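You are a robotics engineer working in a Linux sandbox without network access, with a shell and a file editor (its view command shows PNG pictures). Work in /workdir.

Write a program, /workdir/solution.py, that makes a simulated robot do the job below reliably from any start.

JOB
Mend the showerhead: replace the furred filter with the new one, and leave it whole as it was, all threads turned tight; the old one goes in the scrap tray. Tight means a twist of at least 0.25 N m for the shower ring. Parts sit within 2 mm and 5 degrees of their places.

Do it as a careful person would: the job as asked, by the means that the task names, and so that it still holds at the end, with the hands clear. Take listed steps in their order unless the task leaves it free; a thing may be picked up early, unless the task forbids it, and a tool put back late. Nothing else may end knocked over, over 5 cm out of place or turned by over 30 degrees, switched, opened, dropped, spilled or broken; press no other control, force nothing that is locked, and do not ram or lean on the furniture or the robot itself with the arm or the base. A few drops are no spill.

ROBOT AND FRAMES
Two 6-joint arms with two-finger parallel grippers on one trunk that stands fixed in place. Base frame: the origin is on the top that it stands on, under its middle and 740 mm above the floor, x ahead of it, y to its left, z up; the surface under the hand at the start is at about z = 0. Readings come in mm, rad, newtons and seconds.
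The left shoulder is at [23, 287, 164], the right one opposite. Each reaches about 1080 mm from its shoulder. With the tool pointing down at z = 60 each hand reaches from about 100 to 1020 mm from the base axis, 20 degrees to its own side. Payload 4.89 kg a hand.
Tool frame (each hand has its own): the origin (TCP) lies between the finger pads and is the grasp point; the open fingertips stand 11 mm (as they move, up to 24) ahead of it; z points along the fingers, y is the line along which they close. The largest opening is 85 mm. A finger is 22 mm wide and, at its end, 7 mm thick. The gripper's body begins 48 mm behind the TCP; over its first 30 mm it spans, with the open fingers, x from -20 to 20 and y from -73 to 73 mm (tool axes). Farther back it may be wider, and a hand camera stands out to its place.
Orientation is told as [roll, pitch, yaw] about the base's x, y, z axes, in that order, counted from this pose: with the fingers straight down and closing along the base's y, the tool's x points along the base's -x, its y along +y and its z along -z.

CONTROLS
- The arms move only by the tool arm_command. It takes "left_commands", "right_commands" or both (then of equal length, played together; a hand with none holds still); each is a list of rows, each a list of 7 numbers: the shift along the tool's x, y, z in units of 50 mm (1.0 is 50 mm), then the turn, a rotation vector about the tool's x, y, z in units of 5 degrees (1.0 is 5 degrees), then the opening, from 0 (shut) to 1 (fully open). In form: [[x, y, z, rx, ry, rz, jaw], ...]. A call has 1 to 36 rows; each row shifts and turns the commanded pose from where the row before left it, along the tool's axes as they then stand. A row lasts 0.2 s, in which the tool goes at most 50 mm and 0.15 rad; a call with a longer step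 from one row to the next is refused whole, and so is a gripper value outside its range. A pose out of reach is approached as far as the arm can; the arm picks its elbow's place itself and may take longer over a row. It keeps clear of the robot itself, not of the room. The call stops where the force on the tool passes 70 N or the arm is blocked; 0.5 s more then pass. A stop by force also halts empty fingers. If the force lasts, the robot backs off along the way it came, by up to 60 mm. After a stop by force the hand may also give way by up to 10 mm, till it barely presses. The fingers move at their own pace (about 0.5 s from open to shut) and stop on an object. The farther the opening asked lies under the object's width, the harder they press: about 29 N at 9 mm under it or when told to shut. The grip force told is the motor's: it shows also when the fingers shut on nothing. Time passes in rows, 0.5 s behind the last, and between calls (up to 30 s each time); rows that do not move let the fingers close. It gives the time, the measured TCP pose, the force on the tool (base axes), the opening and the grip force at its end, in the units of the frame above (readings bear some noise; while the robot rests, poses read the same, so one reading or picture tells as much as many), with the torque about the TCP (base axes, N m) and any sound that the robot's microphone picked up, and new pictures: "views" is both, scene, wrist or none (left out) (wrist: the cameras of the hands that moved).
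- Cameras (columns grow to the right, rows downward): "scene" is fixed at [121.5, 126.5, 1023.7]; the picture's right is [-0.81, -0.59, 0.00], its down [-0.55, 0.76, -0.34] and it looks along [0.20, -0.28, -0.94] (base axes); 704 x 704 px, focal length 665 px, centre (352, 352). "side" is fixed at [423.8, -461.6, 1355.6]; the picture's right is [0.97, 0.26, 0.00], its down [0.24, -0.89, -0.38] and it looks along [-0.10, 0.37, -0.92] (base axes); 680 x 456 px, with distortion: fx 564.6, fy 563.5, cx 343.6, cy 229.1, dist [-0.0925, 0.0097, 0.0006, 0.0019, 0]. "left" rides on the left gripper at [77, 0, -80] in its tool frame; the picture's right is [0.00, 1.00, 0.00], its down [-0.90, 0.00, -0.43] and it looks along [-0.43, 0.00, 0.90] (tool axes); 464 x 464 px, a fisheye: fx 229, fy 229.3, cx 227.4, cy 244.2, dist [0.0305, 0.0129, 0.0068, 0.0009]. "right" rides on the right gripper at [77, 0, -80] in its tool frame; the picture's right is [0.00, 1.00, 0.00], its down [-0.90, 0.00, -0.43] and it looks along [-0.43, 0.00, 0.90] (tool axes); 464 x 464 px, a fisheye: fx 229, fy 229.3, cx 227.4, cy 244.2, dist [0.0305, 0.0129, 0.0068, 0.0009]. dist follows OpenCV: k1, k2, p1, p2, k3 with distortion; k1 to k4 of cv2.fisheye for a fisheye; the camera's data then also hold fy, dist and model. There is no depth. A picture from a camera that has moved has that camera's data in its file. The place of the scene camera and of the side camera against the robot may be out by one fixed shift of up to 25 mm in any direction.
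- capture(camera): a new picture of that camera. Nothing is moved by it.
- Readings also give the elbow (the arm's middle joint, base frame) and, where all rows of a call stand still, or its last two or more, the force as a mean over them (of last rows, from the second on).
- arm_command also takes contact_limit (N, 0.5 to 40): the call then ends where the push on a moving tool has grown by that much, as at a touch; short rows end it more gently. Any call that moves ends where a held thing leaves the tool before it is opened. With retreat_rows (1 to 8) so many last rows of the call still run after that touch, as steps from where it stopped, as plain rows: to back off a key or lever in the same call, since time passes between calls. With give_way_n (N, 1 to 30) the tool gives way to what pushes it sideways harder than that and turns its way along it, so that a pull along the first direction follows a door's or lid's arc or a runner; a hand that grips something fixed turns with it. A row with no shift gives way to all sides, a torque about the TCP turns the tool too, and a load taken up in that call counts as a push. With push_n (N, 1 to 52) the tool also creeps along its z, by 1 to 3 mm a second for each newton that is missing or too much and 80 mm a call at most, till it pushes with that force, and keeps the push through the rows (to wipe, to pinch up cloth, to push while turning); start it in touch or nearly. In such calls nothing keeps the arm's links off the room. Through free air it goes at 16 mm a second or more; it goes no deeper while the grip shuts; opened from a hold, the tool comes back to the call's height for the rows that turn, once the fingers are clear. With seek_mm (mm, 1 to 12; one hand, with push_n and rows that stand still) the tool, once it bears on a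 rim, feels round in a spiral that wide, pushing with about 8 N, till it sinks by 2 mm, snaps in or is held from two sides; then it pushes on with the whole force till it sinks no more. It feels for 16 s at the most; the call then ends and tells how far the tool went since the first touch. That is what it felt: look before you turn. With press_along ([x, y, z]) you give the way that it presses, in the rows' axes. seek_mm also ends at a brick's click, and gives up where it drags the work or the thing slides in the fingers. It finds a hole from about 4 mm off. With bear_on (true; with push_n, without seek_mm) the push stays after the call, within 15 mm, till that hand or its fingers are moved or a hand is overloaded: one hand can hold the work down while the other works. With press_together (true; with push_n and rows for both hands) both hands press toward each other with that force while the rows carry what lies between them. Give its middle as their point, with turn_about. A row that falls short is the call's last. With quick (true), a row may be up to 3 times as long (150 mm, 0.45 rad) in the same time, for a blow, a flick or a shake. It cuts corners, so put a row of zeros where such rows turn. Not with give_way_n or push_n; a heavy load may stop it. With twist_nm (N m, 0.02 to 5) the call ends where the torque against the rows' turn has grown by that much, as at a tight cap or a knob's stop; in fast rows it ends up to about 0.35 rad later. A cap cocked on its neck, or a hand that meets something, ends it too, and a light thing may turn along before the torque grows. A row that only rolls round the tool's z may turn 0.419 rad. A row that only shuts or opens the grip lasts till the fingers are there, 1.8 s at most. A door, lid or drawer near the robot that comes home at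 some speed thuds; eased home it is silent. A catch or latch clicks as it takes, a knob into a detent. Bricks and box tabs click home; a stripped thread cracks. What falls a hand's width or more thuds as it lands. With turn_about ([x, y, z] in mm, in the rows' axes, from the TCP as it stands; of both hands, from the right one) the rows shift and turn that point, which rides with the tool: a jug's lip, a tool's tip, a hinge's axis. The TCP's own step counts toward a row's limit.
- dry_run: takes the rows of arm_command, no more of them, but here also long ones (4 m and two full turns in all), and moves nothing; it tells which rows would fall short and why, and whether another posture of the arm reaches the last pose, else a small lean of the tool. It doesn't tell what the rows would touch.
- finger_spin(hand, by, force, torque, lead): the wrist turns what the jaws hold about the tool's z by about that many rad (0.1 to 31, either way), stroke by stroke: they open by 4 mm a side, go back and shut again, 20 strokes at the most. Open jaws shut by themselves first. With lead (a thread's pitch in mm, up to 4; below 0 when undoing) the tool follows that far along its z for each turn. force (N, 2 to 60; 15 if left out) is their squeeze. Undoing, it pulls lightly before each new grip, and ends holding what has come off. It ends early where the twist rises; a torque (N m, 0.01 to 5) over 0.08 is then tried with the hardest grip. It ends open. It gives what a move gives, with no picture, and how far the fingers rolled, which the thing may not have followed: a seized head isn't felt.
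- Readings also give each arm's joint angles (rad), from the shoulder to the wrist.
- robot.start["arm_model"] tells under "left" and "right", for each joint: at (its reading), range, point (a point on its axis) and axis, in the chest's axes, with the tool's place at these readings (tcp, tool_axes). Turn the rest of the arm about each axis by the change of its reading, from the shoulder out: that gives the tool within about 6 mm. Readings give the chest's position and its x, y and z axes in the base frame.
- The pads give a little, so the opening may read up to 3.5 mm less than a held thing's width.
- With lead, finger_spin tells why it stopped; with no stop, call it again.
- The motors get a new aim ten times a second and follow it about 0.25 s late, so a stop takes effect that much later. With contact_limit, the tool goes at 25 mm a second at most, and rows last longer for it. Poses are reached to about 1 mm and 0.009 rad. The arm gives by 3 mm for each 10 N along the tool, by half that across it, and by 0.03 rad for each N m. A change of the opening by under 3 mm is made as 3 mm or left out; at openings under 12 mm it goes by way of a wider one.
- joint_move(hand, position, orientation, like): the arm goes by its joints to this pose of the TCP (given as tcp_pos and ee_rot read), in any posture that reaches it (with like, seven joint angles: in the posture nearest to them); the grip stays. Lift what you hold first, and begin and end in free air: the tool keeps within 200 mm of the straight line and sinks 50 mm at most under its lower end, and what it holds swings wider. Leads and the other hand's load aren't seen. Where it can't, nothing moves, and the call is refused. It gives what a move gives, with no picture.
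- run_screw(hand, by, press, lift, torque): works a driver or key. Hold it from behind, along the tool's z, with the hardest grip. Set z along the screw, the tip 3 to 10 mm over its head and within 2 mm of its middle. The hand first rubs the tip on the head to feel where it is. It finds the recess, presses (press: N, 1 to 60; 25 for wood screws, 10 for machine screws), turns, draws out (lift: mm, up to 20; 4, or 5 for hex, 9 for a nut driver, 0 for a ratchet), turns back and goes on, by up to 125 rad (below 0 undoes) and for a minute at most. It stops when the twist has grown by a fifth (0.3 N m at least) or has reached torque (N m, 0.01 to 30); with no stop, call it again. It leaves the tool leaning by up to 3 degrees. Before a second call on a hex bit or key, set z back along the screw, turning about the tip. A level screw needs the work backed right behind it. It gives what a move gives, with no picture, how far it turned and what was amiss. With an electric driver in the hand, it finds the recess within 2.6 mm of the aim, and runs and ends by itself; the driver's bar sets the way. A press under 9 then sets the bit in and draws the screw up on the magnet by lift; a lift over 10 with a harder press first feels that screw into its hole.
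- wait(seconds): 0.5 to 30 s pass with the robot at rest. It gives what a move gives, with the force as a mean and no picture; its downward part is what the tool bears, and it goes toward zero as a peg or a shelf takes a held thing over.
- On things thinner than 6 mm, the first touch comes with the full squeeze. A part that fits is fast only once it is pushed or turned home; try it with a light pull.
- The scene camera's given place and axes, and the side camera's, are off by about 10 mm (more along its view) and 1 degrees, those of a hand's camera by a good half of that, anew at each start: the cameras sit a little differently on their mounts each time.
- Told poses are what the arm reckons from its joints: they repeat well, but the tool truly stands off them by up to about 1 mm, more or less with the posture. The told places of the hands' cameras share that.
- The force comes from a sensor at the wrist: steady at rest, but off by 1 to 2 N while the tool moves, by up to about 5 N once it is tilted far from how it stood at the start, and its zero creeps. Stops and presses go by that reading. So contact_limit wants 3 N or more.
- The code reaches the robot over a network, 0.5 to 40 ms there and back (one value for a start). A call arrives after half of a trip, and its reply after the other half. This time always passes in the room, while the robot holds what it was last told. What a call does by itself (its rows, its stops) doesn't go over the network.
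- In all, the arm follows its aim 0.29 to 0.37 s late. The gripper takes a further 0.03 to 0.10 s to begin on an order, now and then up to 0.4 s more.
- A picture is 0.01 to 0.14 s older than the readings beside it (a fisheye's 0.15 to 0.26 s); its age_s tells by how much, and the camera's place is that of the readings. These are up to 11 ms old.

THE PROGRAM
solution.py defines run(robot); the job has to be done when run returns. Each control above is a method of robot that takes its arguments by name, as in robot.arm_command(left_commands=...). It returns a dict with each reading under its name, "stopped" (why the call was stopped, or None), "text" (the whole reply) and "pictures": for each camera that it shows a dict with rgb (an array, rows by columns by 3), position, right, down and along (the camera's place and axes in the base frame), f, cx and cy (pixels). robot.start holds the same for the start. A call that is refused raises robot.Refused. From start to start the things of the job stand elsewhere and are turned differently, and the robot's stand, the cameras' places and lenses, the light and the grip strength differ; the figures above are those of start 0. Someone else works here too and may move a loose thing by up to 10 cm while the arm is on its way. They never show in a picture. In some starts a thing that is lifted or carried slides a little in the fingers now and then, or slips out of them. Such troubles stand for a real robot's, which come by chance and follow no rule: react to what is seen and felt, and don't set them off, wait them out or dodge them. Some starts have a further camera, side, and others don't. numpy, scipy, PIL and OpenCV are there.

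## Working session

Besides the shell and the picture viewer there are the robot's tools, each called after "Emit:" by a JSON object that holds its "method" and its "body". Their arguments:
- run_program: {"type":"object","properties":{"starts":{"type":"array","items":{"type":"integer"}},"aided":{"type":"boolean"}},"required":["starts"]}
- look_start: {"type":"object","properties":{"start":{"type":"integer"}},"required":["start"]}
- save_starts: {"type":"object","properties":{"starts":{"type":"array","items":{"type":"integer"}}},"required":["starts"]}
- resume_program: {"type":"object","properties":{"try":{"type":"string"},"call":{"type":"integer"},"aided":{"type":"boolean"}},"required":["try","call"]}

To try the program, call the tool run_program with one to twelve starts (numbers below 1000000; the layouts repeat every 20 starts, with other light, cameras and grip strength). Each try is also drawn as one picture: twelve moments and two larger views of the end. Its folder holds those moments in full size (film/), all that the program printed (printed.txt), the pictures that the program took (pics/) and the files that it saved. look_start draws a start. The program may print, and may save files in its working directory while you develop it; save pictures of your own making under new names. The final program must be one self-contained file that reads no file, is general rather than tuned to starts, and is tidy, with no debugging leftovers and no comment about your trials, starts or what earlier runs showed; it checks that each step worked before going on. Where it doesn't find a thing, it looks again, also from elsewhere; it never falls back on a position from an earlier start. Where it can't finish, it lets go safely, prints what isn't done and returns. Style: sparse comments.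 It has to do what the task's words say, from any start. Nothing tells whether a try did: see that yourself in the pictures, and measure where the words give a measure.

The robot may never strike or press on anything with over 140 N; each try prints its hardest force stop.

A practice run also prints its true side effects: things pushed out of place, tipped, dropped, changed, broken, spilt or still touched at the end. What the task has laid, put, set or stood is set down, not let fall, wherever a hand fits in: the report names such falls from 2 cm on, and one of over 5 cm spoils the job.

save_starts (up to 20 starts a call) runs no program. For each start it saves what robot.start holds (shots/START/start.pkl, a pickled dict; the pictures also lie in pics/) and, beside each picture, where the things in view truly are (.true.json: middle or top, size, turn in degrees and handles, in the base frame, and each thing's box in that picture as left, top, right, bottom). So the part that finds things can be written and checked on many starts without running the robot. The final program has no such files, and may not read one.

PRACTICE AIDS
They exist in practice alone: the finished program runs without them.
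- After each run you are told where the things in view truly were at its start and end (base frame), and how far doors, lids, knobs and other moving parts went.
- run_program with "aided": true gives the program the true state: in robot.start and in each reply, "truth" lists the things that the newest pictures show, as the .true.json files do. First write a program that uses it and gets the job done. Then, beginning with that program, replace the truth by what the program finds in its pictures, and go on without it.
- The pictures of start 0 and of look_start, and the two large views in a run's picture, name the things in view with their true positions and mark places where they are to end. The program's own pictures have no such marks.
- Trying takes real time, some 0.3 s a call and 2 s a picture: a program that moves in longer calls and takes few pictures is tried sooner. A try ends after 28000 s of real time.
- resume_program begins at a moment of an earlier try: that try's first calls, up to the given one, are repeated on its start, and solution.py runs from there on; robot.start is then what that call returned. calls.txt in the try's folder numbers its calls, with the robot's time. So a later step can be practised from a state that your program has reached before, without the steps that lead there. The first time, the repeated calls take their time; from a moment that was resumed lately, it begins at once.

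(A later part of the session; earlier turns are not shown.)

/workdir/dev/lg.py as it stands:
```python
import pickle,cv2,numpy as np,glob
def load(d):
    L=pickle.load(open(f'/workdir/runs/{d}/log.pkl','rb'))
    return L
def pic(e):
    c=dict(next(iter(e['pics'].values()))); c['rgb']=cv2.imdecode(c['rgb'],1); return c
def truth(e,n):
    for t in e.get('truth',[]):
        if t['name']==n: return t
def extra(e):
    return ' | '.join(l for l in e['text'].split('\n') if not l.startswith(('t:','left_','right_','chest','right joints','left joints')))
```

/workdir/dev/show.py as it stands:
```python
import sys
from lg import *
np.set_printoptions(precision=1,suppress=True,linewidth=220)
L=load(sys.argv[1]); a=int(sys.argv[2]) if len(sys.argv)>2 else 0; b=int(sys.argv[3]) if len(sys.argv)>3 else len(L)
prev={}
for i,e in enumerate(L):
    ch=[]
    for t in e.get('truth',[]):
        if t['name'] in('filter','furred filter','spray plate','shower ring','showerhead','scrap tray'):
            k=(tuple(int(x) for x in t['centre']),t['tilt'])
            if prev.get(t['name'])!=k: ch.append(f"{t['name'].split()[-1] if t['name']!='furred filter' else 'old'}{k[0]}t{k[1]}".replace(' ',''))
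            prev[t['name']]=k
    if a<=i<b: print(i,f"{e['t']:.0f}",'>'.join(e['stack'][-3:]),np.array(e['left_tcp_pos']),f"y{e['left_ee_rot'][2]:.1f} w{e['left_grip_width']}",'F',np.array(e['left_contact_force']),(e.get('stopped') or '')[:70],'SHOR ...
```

View /workdir/start0/pics/000_scene.png

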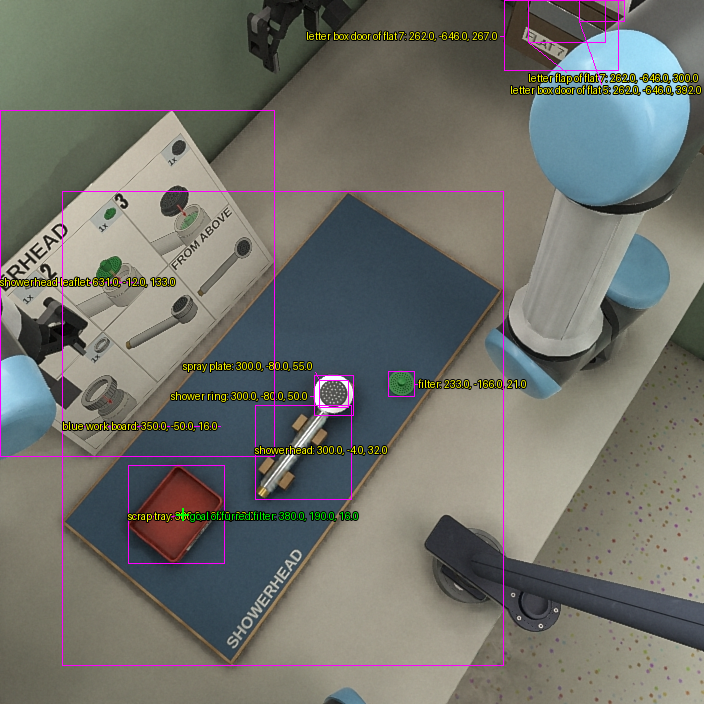

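```bash
cd /workdir; ls runs; cd dev; python3 show.py 009_start28 | cut -c1-210 | head -190
```

```text
002_start1
003_start1
004_start1
005_start1
006_start0
006_start10
006_start11
006_start12
006_start2
006_start3
006_start4
006_start5
006_start6
006_start7
006_start8
006_start9
007_start21
008_start21
009_start24
009_start28
009_start31
009_start32
009_start34
009_start38
010_start4
011_start4
012_start28
0 0 __init__ [548.2 118.7 320. ] y0.0 w85.2 F [-0.2 -0.1  0. ]    filter(182,-72,21)t0 plate(250,-80,55)t0 ring(250,-80,50)t0 tray(330,190,23)t0 showerhead(250,-4,32)t0
1 3 survey>overview>move [299.8   0.2 299.8] y0.0 w85.2 F [ 0.3 -0.6 -0.3]    
2 4 survey>overview>look [300.1   0.3 300. ] y0.0 w85.2 F [ 0.4 -0.4  0. ]    
3 6 survey>move [300.2   0.2 300. ] y0.0 w85.2 F [ 0.5 -0.5  0.3]    
4 8 survey>measure_head>move [256.8 -84.5 189.5] y0.0 w85.2 F [ 0.2 -0.4  0.5]    
5 9 survey>measure_head>look [257.1 -84.2 189.9] y0.0 w85.2 F [ 0.1 -0.2  0.3]    
6 10 survey>measure_head>move [333.8 -86.7 105.6] y0.0 w85.2 F [ 0.  -0.3  0.2]    
7 11 survey>measure_head>look [333.5 -86.7 105.8] y0.0 w85.2 F [ 0.1 -0.6  0.4]    
8 14 survey>measure_head>move [255.5 -86.5 104.2] y1.6 w85.2 F [ 0.2 -1.2  0.5]    
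9 15 survey>measure_head>look [255.5 -86.6 104.2] y1.6 w85.2 F [ 0.4 -1.2  0.8]    
10 18 survey>measure_head>move [255.8 -86.4 105.8] y-0.0 w85.2 F [ 0.  -0.1  0.1]    
11 19 survey>measure_head>look [255.8 -86.4 105.7] y0.0 w85.2 F [0.5 0.  0.1]    
12 23 survey>measure_head>move [255.9 -86.5 103.7] y-1.6 w85.2 F [-0.5 -0.3  0.2]    
13 24 survey>measure_head>look [255.9 -86.5 103.7] y-1.6 w85.2 F [-0.1 -0.4  0.5]    
14 25 survey>measure_head>move [ 256.1 -163.5  104.9] y-1.6 w85.2 F [0.  0.4 0.2]    
15 26 survey>measure_head>look [ 256.3 -163.7  105.3] y-1.6 w85.2 F [0.  0.8 0.2]    
16 29 survey>measure_head>move [256.7 -86.7 105.3] y-3.1 w85.2 F [-0.1 -1.1  0.5]    
17 30 survey>measure_head>look [256.8 -86.8 105.6] y-3.1 w85.2 F [-0.1 -1.2  0.8]    
18 31 survey>measure_head>move [255.7 -87.1 189.7] y-3.1 w85.2 F [-0.3 -0.7 -0.1]    
19 32 survey>measure_head>look [255.8 -87.2 189.5] y-3.1 w85.2 F [-0.6 -0.3 -0.3]    
20 38 survey>measure_head>move [250.6 -79.2  99.7] y-0.0 w0.0 F [-0.4 -0.3  0.8]    
21 41 survey>measure_head>lower [250.7 -79.4  87.9] y-0.0 w0.0 F [ 0.1 -0.6  1.4] stopped in row 14 (left hand): the force on the tool changed by as muc   
22 42 survey>measure_head>rise [250.6 -79.3 105.1] y-0.0 w0.0 F [ 0.2 -0.5  0.1]    
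23 43 unscrew>reach_round_ring>move [249.5 -79.7 105.2] y0.0 w75.2 F [ 0.1 -0.5  0.7]    
24 44 reach_round_ring>settle>move [250.4 -79.5  84.4] y0.0 w75.2 F [-0.1 -0.8  0. ]    
25 45 reach_round_ring>settle>move [250.6 -79.1  85.4] y0.0 w75.2 F [-0.1 -0.2  0.6]    
26 46 reach_round_ring>settle>move [249.5 -79.6  84.1] y0.0 w75.2 F [-0.2 -0.9  0.7]    
27 48 unscrew>reach_round_ring>lower [249.1 -79.6  65. ] y0.0 w75.2 F [-0.2 -0.2  0.8]    
28 110 unscrew>spin [249.3 -79.2  73.9] y1.7 w58.0 F [-0.1  0.2 -1.2] it has come off its thread and is still held   ring(249,-80,59)t1 showerhead(250,-3,32)t0
29 112 park>carry>rise [249.3 -78.9  91.9] y1.7 w58.0 F [ 0.  -0.4 -1.7]    ring(249,-80,78)t1
30 112 park>carry>move [249.3 -79.9  91.7] y1.7 w58.0 F [-0.2 -0.1 -0.8]    ring(249,-80,77)t1
31 114 park>carry>move [ 285.7 -141.3   92.3] y1.7 w58.0 F [-0.3  0.3  0. ]    ring(286,-142,78)t1
32 115 park>carry>move [ 286.5 -141.7   72.2] y1.7 w58.0 F [-0.9 -0.2 -0.3]    ring(286,-143,58)t1
33 116 park>carry>move [ 314.9 -193.9   71.6] y1.7 w58.0 F [ 0.2  0.1 -1. ]    ring(315,-195,57)t1
34 118 park>set_down>lower [ 315.7 -193.9   48.6] y1.7 w58.0 F [-0.3  0.5 -0.3]    ring(316,-195,34)t1
35 121 park>set_down>lower [ 315.5 -193.7   34.3] y1.7 w58.0 F [ 0.1 -0.4  0.4] stopped in row 10 (left hand): the force on the tool changed by as muc   ring(316,-195,20)t1
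36 122 set_down>release>fingers [ 315.5 -193.7   34.2] y1.7 w72.4 F [-0.1 -0.4  0. ]    ring(316,-195,20)t0
37 126 set_down>release>rise [ 315.7 -194.1  104.9] y1.7 w72.4 F [-0.6 -0.2 -0.2]    
38 126 examine>hover>rise [ 315.7 -194.1  104.9] y1.7 w72.4 F [-0.4 -0.2 -0.5]    
39 130 examine>hover>move [249.4 -80.1 105. ] y-0.0 w59.2 F [ 0.5  0.3 -0.3]    
40 131 examine>hover>look [249.4 -80.2 104.9] y0.0 w59.2 F [ 0.2  0.4 -0.2]    
41 132 bring>pick>move [249.4 -80.2 104.9] y0.0 w59.2 F [ 0.2  0.4 -0.2]    
42 132 pick>settle>move [249.2 -78.9  98.5] y0.0 w59.2 F [-0.1  0.   0.5]    
43 133 pick>settle>move [250.2 -79.6  98.6] y0.0 w59.2 F [-0.2 -0.2  0.5]    
44 134 pick>settle>move [248.9 -78.9  98.5] y0.0 w59.2 F [-0.4  0.6 -0.1]    
45 137 bring>pick>lower [249.2 -79.8  78.9] y0.0 w59.2 F [-0.2 -0.1  0.1]    
46 139 pick>clasp>fingers [249.2 -79.8  79.1] y0.0 w40.8 F [-0.5  0.1  2.5]    
47 140 park>carry>rise [249.  -79.2 103. ] y0.0 w40.8 F [-0.6 -1.1 -1. ]    plate(249,-80,79)t0
48 141 park>carry>move [249.  -79.2 102.8] y0.0 w40.8 F [-0.4 -0.8 -0.8]    plate(249,-80,78)t0
49 142 park>carry>move [320.4 -65.8 102.5] y0.0 w40.8 F [-0.5 -0.7 -0.6]    plate(321,-66,78)t1
50 143 park>carry>move [320.3 -65.5  82.9] y0.0 w40.8 F [-0.6  0.3  0.2]    plate(321,-66,59)t0
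51 144 park>carry>move [359.3 -58.   82.9] y0.0 w40.8 F [-0.7 -0.1 -0.3]    plate(360,-59,58)t0
52 146 park>set_down>lower [359.5 -58.6  58.6] y0.0 w40.8 F [-0.3 -0.4  0. ]    plate(360,-59,34)t0
53 149 park>set_down>lower [359.6 -58.5  45.3] y0.0 w40.8 F [-0.1 -0.4  1. ] stopped in row 9 (left hand): the force on the tool changed by as much   plate(360,-59,21)t0
54 150 set_down>release>fingers [359.6 -58.5  45.3] y0.0 w55.6 F [-0.2 -0.3  0.3]    
55 153 set_down>release>rise [359.3 -58.2 105.3] y0.0 w55.6 F [-0.1 -0.1 -0.4]    
56 154 examine>hover>move [249.1 -79.6 105.6] y0.0 w29.6 F [0.3 0.  0.2]    
57 155 examine>hover>look [249.2 -79.9 105.5] y0.0 w29.6 F [ 0.4 -0.1  0. ]    old(249,-80,43)t0
58 156 bring>pick>move [249.2 -80.1 105.6] y0.0 w29.6 F [-0.2  0.1 -0.3]    
59 158 bring>pick>fingers [249.2 -80.1 105.5] y0.0 w15.6 F [-0.2  0.  -0.1]    
60 159 pick>settle>move [250.1 -79.5  89.5] y0.0 w15.6 F [-0.1 -0.4  0.5]    
61 160 pick>settle>move [250.1 -79.5  89.6] y0.0 w15.6 F [-0.1 -0.2  0.7]    
62 160 pick>settle>move [250.1 -79.5  89.6] y0.0 w15.6 F [ 0.2 -0.5  0.6]    
63 163 bring>pick>lower [249.7 -78.8  69.9] y0.0 w15.6 F [-0.4 -1.2  0.7]    
64 165 pick>clasp>fingers [249.8 -78.8  69.6] y0.0 w12.0 F [-0.2 -0.3  2.5]    old(249,-79,43)t0
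65 166 discard>carry>rise [249.7 -78.8  93.2] y0.0 w12.0 F [ 0.  -0.2 -0.5]    old(249,-79,66)t0 showerhead(249,-3,32)t0
66 167 discard>carry>move [249.8 -78.9  93.3] y0.0 w12.0 F [ 0.1 -0.2 -0.4]    old(249,-79,67)t0
67 171 discard>carry>move [380.8 179.6  94.3] y0.0 w12.0 F [-0.5 -0.4  0.1]    old(380,180,67)t1
68 172 bring>discard>look [380.9 179.2  94.7] y0.0 w12.0 F [ 0.2 -0.6 -0.6]    old(381,179,68)t1
69 173 discard>carry>move [381.  179.1  84.9] y0.0 w12.0 F [-0.2 -0.2  0.4]    old(381,179,58)t0
70 174 discard>carry>move [330.6 191.   85.3] y0.0 w12.0 F [ 0.3 -0.3 -0.1]    old(330,191,59)t1
71 176 discard>set_down>lower [331.  190.7  65.4] y0.0 w12.0 F [-0.1 -0.1  0. ]    old(331,191,39)t1
72 178 discard>set_down>lower [331.2 190.7  51.6] y0.0 w12.0 F [-0.2 -0.3  0.5] stopped in row 9 (left hand): the force on the tool changed by as much   old(331,190,25)t0
73 180 set_down>release>fingers [331.2 190.7  51.5] y0.0 w25.6 F [-0.1 -0.2 -0.3]    
74 182 set_down>release>rise [330.5 190.7 104.8] y0.0 w25.6 F [-0.1 -0.4  0. ]    
75 183 examine>hover>rise [330.5 190.7 104.7] y0.0 w25.6 F [-0.2  0.  -0.5]    
76 189 examine>hover>move [191.8 -80.  105.5] y-3.1 w29.6 F [0.2 0.2 0.2]    
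77 190 examine>hover>look [191.7 -80.1 105.5] y3.1 w29.6 F [ 0.1 -0.1  0.1]    
78 191 examine>hover>move [181.8 -71.7 105.4] y-2.6 w29.6 F [ 0.  -0.4 -0.3]    
79 192 examine>hover>look [181.7 -71.4 105.5] y-2.6 w29.6 F [ 0.2 -0.5  0. ]    
80 193 bring>pick>move [181.7 -71.4 105.5] y-2.6 w29.6 F [ 0.2 -0.6 -0.2]    
81 194 pick>settle>move [181.8 -71.5  67.3] y-2.6 w29.6 F [-0.6 -0.4  0. ]    
82 197 bring>pick>lower [180.8 -71.6  47.4] y-2.6 w29.6 F [-0.1  0.4 -0.2]    
83 199 pick>clasp>fingers [180.9 -71.6  47.3] y-2.6 w12.0 F [ 0.  -0.1  0.6]    
84 201 insert>carry>rise [181.3 -72.   93.7] y-2.6 w12.0 F [ 0.4 -0.1  0.2]    filter(182,-72,67)t0
85 202 insert>carry>move [181.3 -72.1  93.6] y-2.6 w12.0 F [ 0.1 -0.2 -0.1]    
86 203 insert>carry>move [ 187.3 -115.    93. ] y-2.6 w12.0 F [ 0.1  0.2 -1. ]    filter(188,-115,67)t0
87 204 bring>insert>look [ 187.3 -114.8   93.1] y-2.6 w12.0 F [-0.1  0.7 -0.8]    
88 205 insert>carry>rise [ 187.3 -114.8   93. ] y-2.6 w12.0 F [-0.2  1.  -1.1]    
89 206 insert>carry>move [ 187.3 -114.8   93.1] y-2.6 w12.0 F [-0.3  0.3 -0.5]    
90 207 insert>carry>move [249.1 -80.2  93.4] y-2.6 w12.0 F [-0.2  0.2 -1.1]    filter(250,-80,67)t0
91 208 insert>settle>move [248.6 -79.5  91.1] y-2.6 w12.0 F [-0.3 -0.8 -0.5]    filter(250,-79,65)t0
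92 209 insert>settle>move [249.  -80.4  90. ] y-2.6 w12.0 F [-0.5 -0.3 -0.1]    filter(250,-80,64)t0
93 210 insert>settle>move [248.6 -79.6  89.8] y-2.6 w12.0 F [-0.3 -0.1 -0.8]    filter(250,-79,64)t0
94 214 bring>insert>lower [249.1 -79.8  69.2] y-2.6 w12.0 F [ 0.6 -0.7  0.9] stopped in row 20 (left hand): the force on the tool changed by as muc   filter(250,-80,43)t0
95 216 insert>release>fingers [249.1 -79.9  69.2] y-2.6 w15.6 F [ 0.8 -1.2  0.4]    showerhead(250,-4,32)t0
96 218 insert>release>rise [249.3 -79.1 105.1] y-2.6 w16.0 F [-0.4 -0.2 -0.2]    
97 220 insert>hover>move [249.3 -79.2 105.1] y-2.6 w30.0 F [-0.3 -0.1 -0.7]    
98 220 insert>hover>look [249.3 -79.2 105.1] y-2.6 w30.0 F [-0.2  0.1 -0.7]    
99 225 examine>hover>move [359.8 -58.8 104.6] y-0.0 w58.8 F [-0.2 -0.4 -0.2]    
100 226 examine>hover>look [359.8 -58.7 104.5] y-0.0 w58.8 F [-0.1 -0.1  0. ]    
101 227 bring>pick>move [359.8 -58.8 104.6] y-0.0 w58.8 F [-0.6 -0.8 -0.4]    
102 229 pick>settle>move [359.7 -58.4  64.2] y0.0 w58.8 F [ 0.  -0.1 -0.2]    
103 230 pick>settle>move [360.7 -58.   64.1] y0.0 w58.8 F [-0.4  0.1  0.1]    
104 230 pick>settle>move [359.8 -58.2  65.2] y0.0 w58.8 F [ 0.4 -0.2  0.1]    
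105 233 bring>pick>lower [359.8 -58.2  43.6] y0.0 w58.8 F [-0.2  0.  -0.1]    
106 235 pick>clasp>fingers [359.8 -58.2  43.9] y0.0 w40.8 F [ 0.  -0.3 -0.1]    
107 237 insert>carry>rise [359.3 -58.2  82.4] y0.0 w40.8 F [-0.2 -0.2 -0.8]    plate(360,-59,59)t0
108 238 insert>carry>move [359.7 -58.1  81.3] y0.0 w40.8 F [-0.5  0.1 -0.5]    plate(360,-58,58)t1
109 239 insert>carry>move [320.6 -79.5  81.8] y0.0 w40.8 F [ 0.5 -0.4 -0.3]    plate(321,-80,59)t1
110 240 bring>insert>look [320.7 -79.6  81.5] y0.0 w40.8 F [ 0.3 -0.2  0. ]    
111 241 insert>carry>rise [320.8 -79.3  89.5] y0.0 w40.8 F [-0.4 -0.4 -1. ]    plate(321,-80,67)t1
112 242 insert>carry>move [320.9 -79.5  90.2] y0.0 w40.8 F [ 0.2  0.1 -0.7]    plate(321,-80,68)t1
113 243 insert>carry>move [248.8 -79.5  90.1] y0.0 w40.8 F [ 0.2 -0.1 -0.2]    plate(249,-80,67)t0
114 244 insert>settle>move [249.4 -80.4  86.9] y0.0 w40.8 F [-0.3  0.4 -0.2]    plate(250,-81,64)t1
115 245 insert>settle>move [249.1 -79.4  86.9] y0.0 w40.8 F [-0.2 -0.5 -0.2]    plate(249,-80,64)t1
116 246 insert>settle>move [249.6 -80.4  86.9] y0.0 w40.8 F [-0.2 -0.6 -0.7]    plate(249,-81,64)t1
117 248 bring>insert>lower [249.7 -80.7  77.8] y0.0 w40.8 F [ 0.1 -0.6  0.1] stopped in row 10 (left hand): the force on the tool changed by as muc   plate(250,-81,55)t0
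118 250 insert>release>fingers [249.7 -80.7  77.8] y0.0 w54.8 F [ 0.1 -0.8 -0.5]    
119 252 insert>release>rise [249.2 -80.2 104.8] y0.0 w54.8 F [ 0.1 -0.6 -0.4]    
120 253 insert>hover>rise [249.2 -80.2 104.6] y0.0 w54.8 F [ 0.1 -0.2 -0.6]    
121 254 insert>hover>move [250.  -79.6 105.3] y0.0 w58.8 F [ 0.   0.1 -0.8]    
122 255 insert>hover>look [250.  -79.7 105.3] y0.0 w58.8 F [-0.1 -0.4 -0.5]    
123 257 examine>hover>move [ 314.8 -194.5  104.2] y-0.0 w75.6 F [ 0.  -0.2 -0.4]    
124 258 examine>hover>look [ 314.8 -194.1  104.1] y-0.0 w75.6 F [ 0.2  0.  -0.5]    
125 258 bring>pick>move [ 314.7 -194.1  104.1] y-0.0 w75.6 F [ 0.3  0.3 -0.5]    
126 260 pick>settle>move [ 315.6 -193.9   53.5] y-0.0 w75.6 F [-0.7 -0.2  0.6]    
127 261 pick>settle>move [ 315.8 -194.8   54.5] y-0.0 w75.6 F [ 0.2 -0.4  0.3]    
128 262 pick>settle>move [ 315.8 -194.    53.6] y-0.0 w75.6 F [ 0.5  0.  -0.2]    
129 265 bring>pick>lower [ 315.8 -193.8   33.2] y-0.0 w75.6 F [-0.2 -0.1  0.3]    
130 266 pick>clasp>fingers [ 315.8 -193.8   33.5] y-0.0 w57.2 F [-0.2  0.1  1.8]    ring(316,-194,20)t0
131 268 insert>carry>rise [ 315.8 -194.1   71.5] y-0.0 w57.2 F [ 0.  -0.8 -0.9]    ring(316,-194,57)t0
132 269 insert>carry>move [ 315.8 -194.2   71.4] y-0.0 w57.2 F [ 0.2 -0.6 -0.6]    ring(316,-194,57)t1
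133 271 insert>carry>move [321.8 -80.6  71.5] y-0.0 w57.2 F [-0.5 -1.  -0.5]    ring(322,-81,58)t1
134 272 bring>insert>look [321.7 -80.9  71.5] y-0.0 w57.2 F [-0.3 -1.1 -0.4]    
135 274 insert>carry>rise [321.4 -80.8  92.1] y-0.0 w57.2 F [ 0.1 -0.1 -1.1]    ring(322,-81,78)t1
136 274 insert>carry>move [321.4 -80.9  91.7] y-0.0 w57.2 F [ 0.1  0.1 -1.3]    ring(322,-81,77)t0
137 276 insert>carry>move [249.5 -81.   91.5] y-0.0 w56.4 F [ 0.6 -0.4 -0.5]    ring(249,-81,77)t0
138 277 insert>settle>move [249.7 -80.7  91. ] y-0.0 w56.4 F [ 0.5 -0.4 -0.3]    ring(250,-81,77)t0
139 281 bring>insert>lower [249.8 -80.6  73.3] y-0.0 w56.4 F [ 0.6 -0.2  0.4] stopped in row 18 (left hand): the force on the tool changed by as muc   ring(250,-81,59)t1
140 282 bring>insert>rise [249.7 -80.5  76.2] y-0.0 w56.4 F [ 0.  -0.3  0. ]    ring(250,-81,62)t1
141 282 insert>settle>move [250.2 -80.3  76.1] y-0.0 w56.4 F [ 0.1  0.  -0.6]    ring(251,-81,62)t0
142 283 insert>settle>move [250.7 -81.4  74.8] y-0.0 w56.4 F [ 0.  -0.3 -0.4]    ring(251,-82,61)t0
143 284 insert>settle>move [250.5 -80.6  76.4] y-0.0 w56.4 F [ 0.3 -0.3 -0.6]    ring(250,-81,62)t0
144 286 bring>insert>lower [250.7 -80.7  73.4] y-0.0 w56.4 F [ 0.2 -0.3  0.4] stopped in row 5 (left hand): the force on the tool changed by as much   ring(251,-81,59)t1
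145 287 bring>insert>rise [250.6 -80.7  76.2] y-0.0 w56.4 F [ 0.1 -0.1 -0.5]    ring(250,-81,62)t1
146 288 insert>settle>move [249.  -80.1  75.9] y-0.0 w56.4 F [ 0.3 -0.9 -0.3]    ring(249,-80,62)t0
147 288 insert>settle>move [250.1 -80.   75.8] y-0.0 w56.4 F [ 0.5 -0.6 -0.7]    ring(250,-80,62)t1
148 290 bring>insert>lower [250.4 -80.   73.6] y-0.0 w56.4 F [ 0.9 -0.3  0.5] stopped in row 5 (left hand): the force on the tool changed by as much   ring(250,-80,59)t1
149 291 bring>insert>rise [250.3 -79.9  75.8] y-0.0 w56.4 F [ 0.7 -0.6 -0.8]    ring(250,-80,62)t1
150 292 insert>settle>move [249.1 -80.1  75.9] y-0.0 w56.4 F [ 0.8 -0.6 -0.5]    ring(249,-80,62)t1
151 293 bring>insert>lower [249.2 -80.2  73.5] y0.0 w56.4 F [ 0.2 -0.3 -0.5] stopped in row 6 (left hand): the force on the tool changed by as much   ring(249,-81,59)t1
152 294 bring>insert>rise [249.1 -80.2  76.5] y0.0 w56.4 F [ 0.2 -0.1 -0.9]    ring(249,-81,62)t0
153 295 insert>settle>move [249.1 -80.3  76.1] y0.0 w56.4 F [ 0.  -0.2 -0.9]    ring(249,-81,62)t1
154 296 insert>settle>move [248.4 -81.6  75.9] y0.0 w56.4 F [-0.3 -0.1 -0.3]    plate(249,-81,55)t0 ring(249,-82,62)t1
155 297 insert>settle>move [249.  -80.3  75.8] y0.0 w56.4 F [-0.2 -0.2 -1.1]    ring(249,-81,62)t0
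156 298 bring>insert>lower [248.9 -80.6  73.7] y0.0 w56.4 F [ 0.  -0.4  0.6] stopped in row 5 (left hand): the force on the tool changed by as much   ring(249,-81,59)t0
157 299 bring>insert>rise [249.  -80.4  76.1] y0.0 w56.4 F [ 0.  -0.3 -1. ]    ring(249,-81,62)t0
158 300 insert>settle>move [249.4 -81.7  76.3] y0.0 w56.4 F [ 0.4  0.2 -0.6]    ring(249,-82,62)t1
159 301 insert>settle>move [249.4 -81.8  76.2] y0.0 w56.4 F [ 0.1  0.2 -0.9]    ring(249,-82,62)t0
160 302 insert>settle>move [249.1 -80.5  76. ] y0.0 w56.4 F [ 0.2 -0.1 -1. ]    ring(249,-81,62)t1
161 303 bring>insert>lower [249.1 -81.   73.5] y0.0 w56.4 F [ 0.2 -0.4 -0.2] stopped in row 5 (left hand): the force on the tool changed by as much   ring(249,-81,59)t1
162 304 bring>insert>rise [249.2 -80.9  75.7] y0.0 w56.4 F [ 0.7  0.1 -1. ]    ring(249,-81,62)t1
163 305 insert>settle>move [249.5 -81.7  76.8] y0.0 w56.4 F [ 0.  -0.3 -0.7]    ring(249,-82,63)t1
164 306 insert>settle>move [250.3 -81.4  75.5] y0.0 w56.4 F [ 0.   0.4 -0.8]    plate(250,-81,55)t0 ring(250,-82,61)t0
165 306 insert>settle>move [250.2 -81.4  75.3] y0.0 w56.4 F [ 0.4  0.1 -0.8]    ring(250,-82,61)t1
166 308 bring>insert>lower [250.3 -81.4  73.7] y0.0 w56.4 F [-0.1  0.2  0.2] stopped in row 5 (left hand): the force on the tool changed by as much   ring(250,-82,59)t1
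167 309 bring>insert>rise [250.3 -81.4  76. ] y0.0 w56.4 F [-0.1 -0.8 -1.2]    ring(250,-82,62)t1
168 310 insert>settle>move [249.9 -80.4  75.9] y0.0 w56.4 F [ 0.  -0.7 -0.9]    ring(250,-81,62)t1
169 310 insert>settle>move [251.7 -81.7  77.1] y0.0 w56.4 F [-0.4 -0.3 -0.9]    ring(252,-82,63)t0
170 311 insert>settle>move [251.  -80.   76.4] y0.0 w56.4 F [ 0.4 -1.4  1.8]    plate(250,-80,55)t0 ring(251,-80,62)t0
171 313 bring>insert>lower [251.  -79.8  75.8] y0.0 w56.4 F [ 0.  -0.6 -0.7] stopped in row 4 (left hand): the force on the tool changed by as much   plate(251,-80,55)t0 ring(251,-80,62)t2
172 314 bring>insert>rise [251.3 -80.   79.1] y0.0 w56.4 F [ 0.8 -0.1 -0.8]    ring(251,-80,65)t2
173 314 insert>settle>move [250.2 -80.1  78. ] y0.0 w56.4 F [ 0.7 -0.1 -1.1]    ring(250,-80,64)t2
174 315 insert>settle>move [250.2 -80.1  78.1] y0.0 w56.4 F [ 0.5 -0.1 -0.7]    
175 316 insert>settle>move [251.  -79.8  78.8] y0.0 w56.4 F [ 0.2  0.1 -1.1]    ring(251,-80,65)t1
176 318 bring>insert>lower [250.9 -79.8  73.3] y0.0 w56.4 F [-0.2  0.1  0.6] stopped in row 7 (left hand): the force on the tool changed by as much   plate(250,-80,55)t0 ring(251,-80,59)t1
177 319 bring>insert>rise [250.9 -79.4  76.2] y0.0 w56.4 F [-0.6  0.  -0.6]    plate(251,-80,55)t0 ring(251,-80,62)t1
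178 320 insert>settle>move [250. -80.  76.] y0.0 w56.4 F [ 0.2  0.2 -0.6]    ring(250,-80,62)t2
179 321 insert>settle>move [249.7 -79.1  75.9] y0.0 w56.4 F [ 0.3 -0.4 -0.4]    plate(250,-80,55)t0 ring(250,-79,62)t2
180 321 insert>settle>move [249.7 -79.1  75.8] y0.0 w56.4 F [ 0.4 -0.1 -0.7]    
181 323 bring>insert>lower [249.8 -79.3  73.6] y0.0 w56.4 F [ 0.1 -0.1 -0.9] stopped in row 4 (left hand): the force on the tool changed by as much   ring(250,-79,60)t2
182 324 bring>insert>rise [249.6 -79.2  76.6] y0.0 w56.4 F [ 0.5 -0.6 -0.9]    ring(250,-79,63)t2
183 324 insert>settle>move [248.7 -79.4  75.5] y0.0 w56.4 F [ 0.6 -0.4 -0.6]    plate(249,-80,55)t0 ring(249,-80,61)t2
184 326 bring>insert>lower [248.6 -79.7  74.4] y0.0 w56.4 F [ 0.  -0.7  0.3] stopped in row 4 (left hand): the force on the tool changed by as much   ring(249,-80,60)t2
185 327 bring>insert>rise [248.8 -79.5  76.5] y0.0 w56.4 F [ 0.3 -0.8 -0.6]    ring(249,-80,63)t2
186 327 insert>settle>move [248.9 -80.3  77.4] y0.0 w56.4 F [ 0.5 -0.5 -0.7]    ring(249,-81,63)t1
187 328 insert>settle>move [248.3 -80.9  77. ] y0.0 w56.4 F [0.7 0.1 0.5]    ring(248,-81,63)t1
188 329 insert>settle>move [248.  -80.1  77.2] y0.0 w56.4 F [ 0.4 -0.2 -0.4]    plate(248,-79,55)t0 ring(248,-80,63)t2
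189 330 bring>insert>lower [248. -80.  77.] y0.0 w56.4 F [ 0.1 -0.1 -0.3] stopped in row 3 (left hand): the force on the tool changed by as much   plate(249,-79,55)t0 ring(248,-80,63)t1Traceback (most recent call last):
  File "/workdir/dev/show.py", line 13, in <module>
    if a<=i<b: print(i,f"{e['t']:.0f}",'>'.join(e['stack'][-3:]),np.array(e['left_tcp_pos']),f"y{e['left_ee_rot'][2]:.1f} w{e['left_grip_width']}",'F',np.array(e['left_contact_force']),(e.get('stopped') or '')[:70],'SHORT' if 'out of reach' in e.get('text','') else '',e.get('sound',''),' '.join(ch))
               ~~~~~^^^^^^^^^^^^^^^^^^^^^^^^^^^^^^^^^^^^^^^^^^^^^^^^^^^^^^^^^^^^^^^^^^^^^^^^^^^^^^^^^^^^^^^^^^^^^^^^^^^^^^^^^^^^^^^^^^^^^^^^^^^^^^^^^^^^^^^^^^^^^^^^^^^^^^^^^^^^^^^^^^^^^^^^^^^^^^^^^^^^^^^^^^^^^^^^^^^^^^^^^^^^^^^^^^^^^^^^^^^^^^^^^^^^^^^^^^^^^^^^^^^^^^^^^^^^^^^^^^^^^^^^^^^^^^^^^^^^^^^^
BrokenPipeError: [Errno 32] Broken pipe
```

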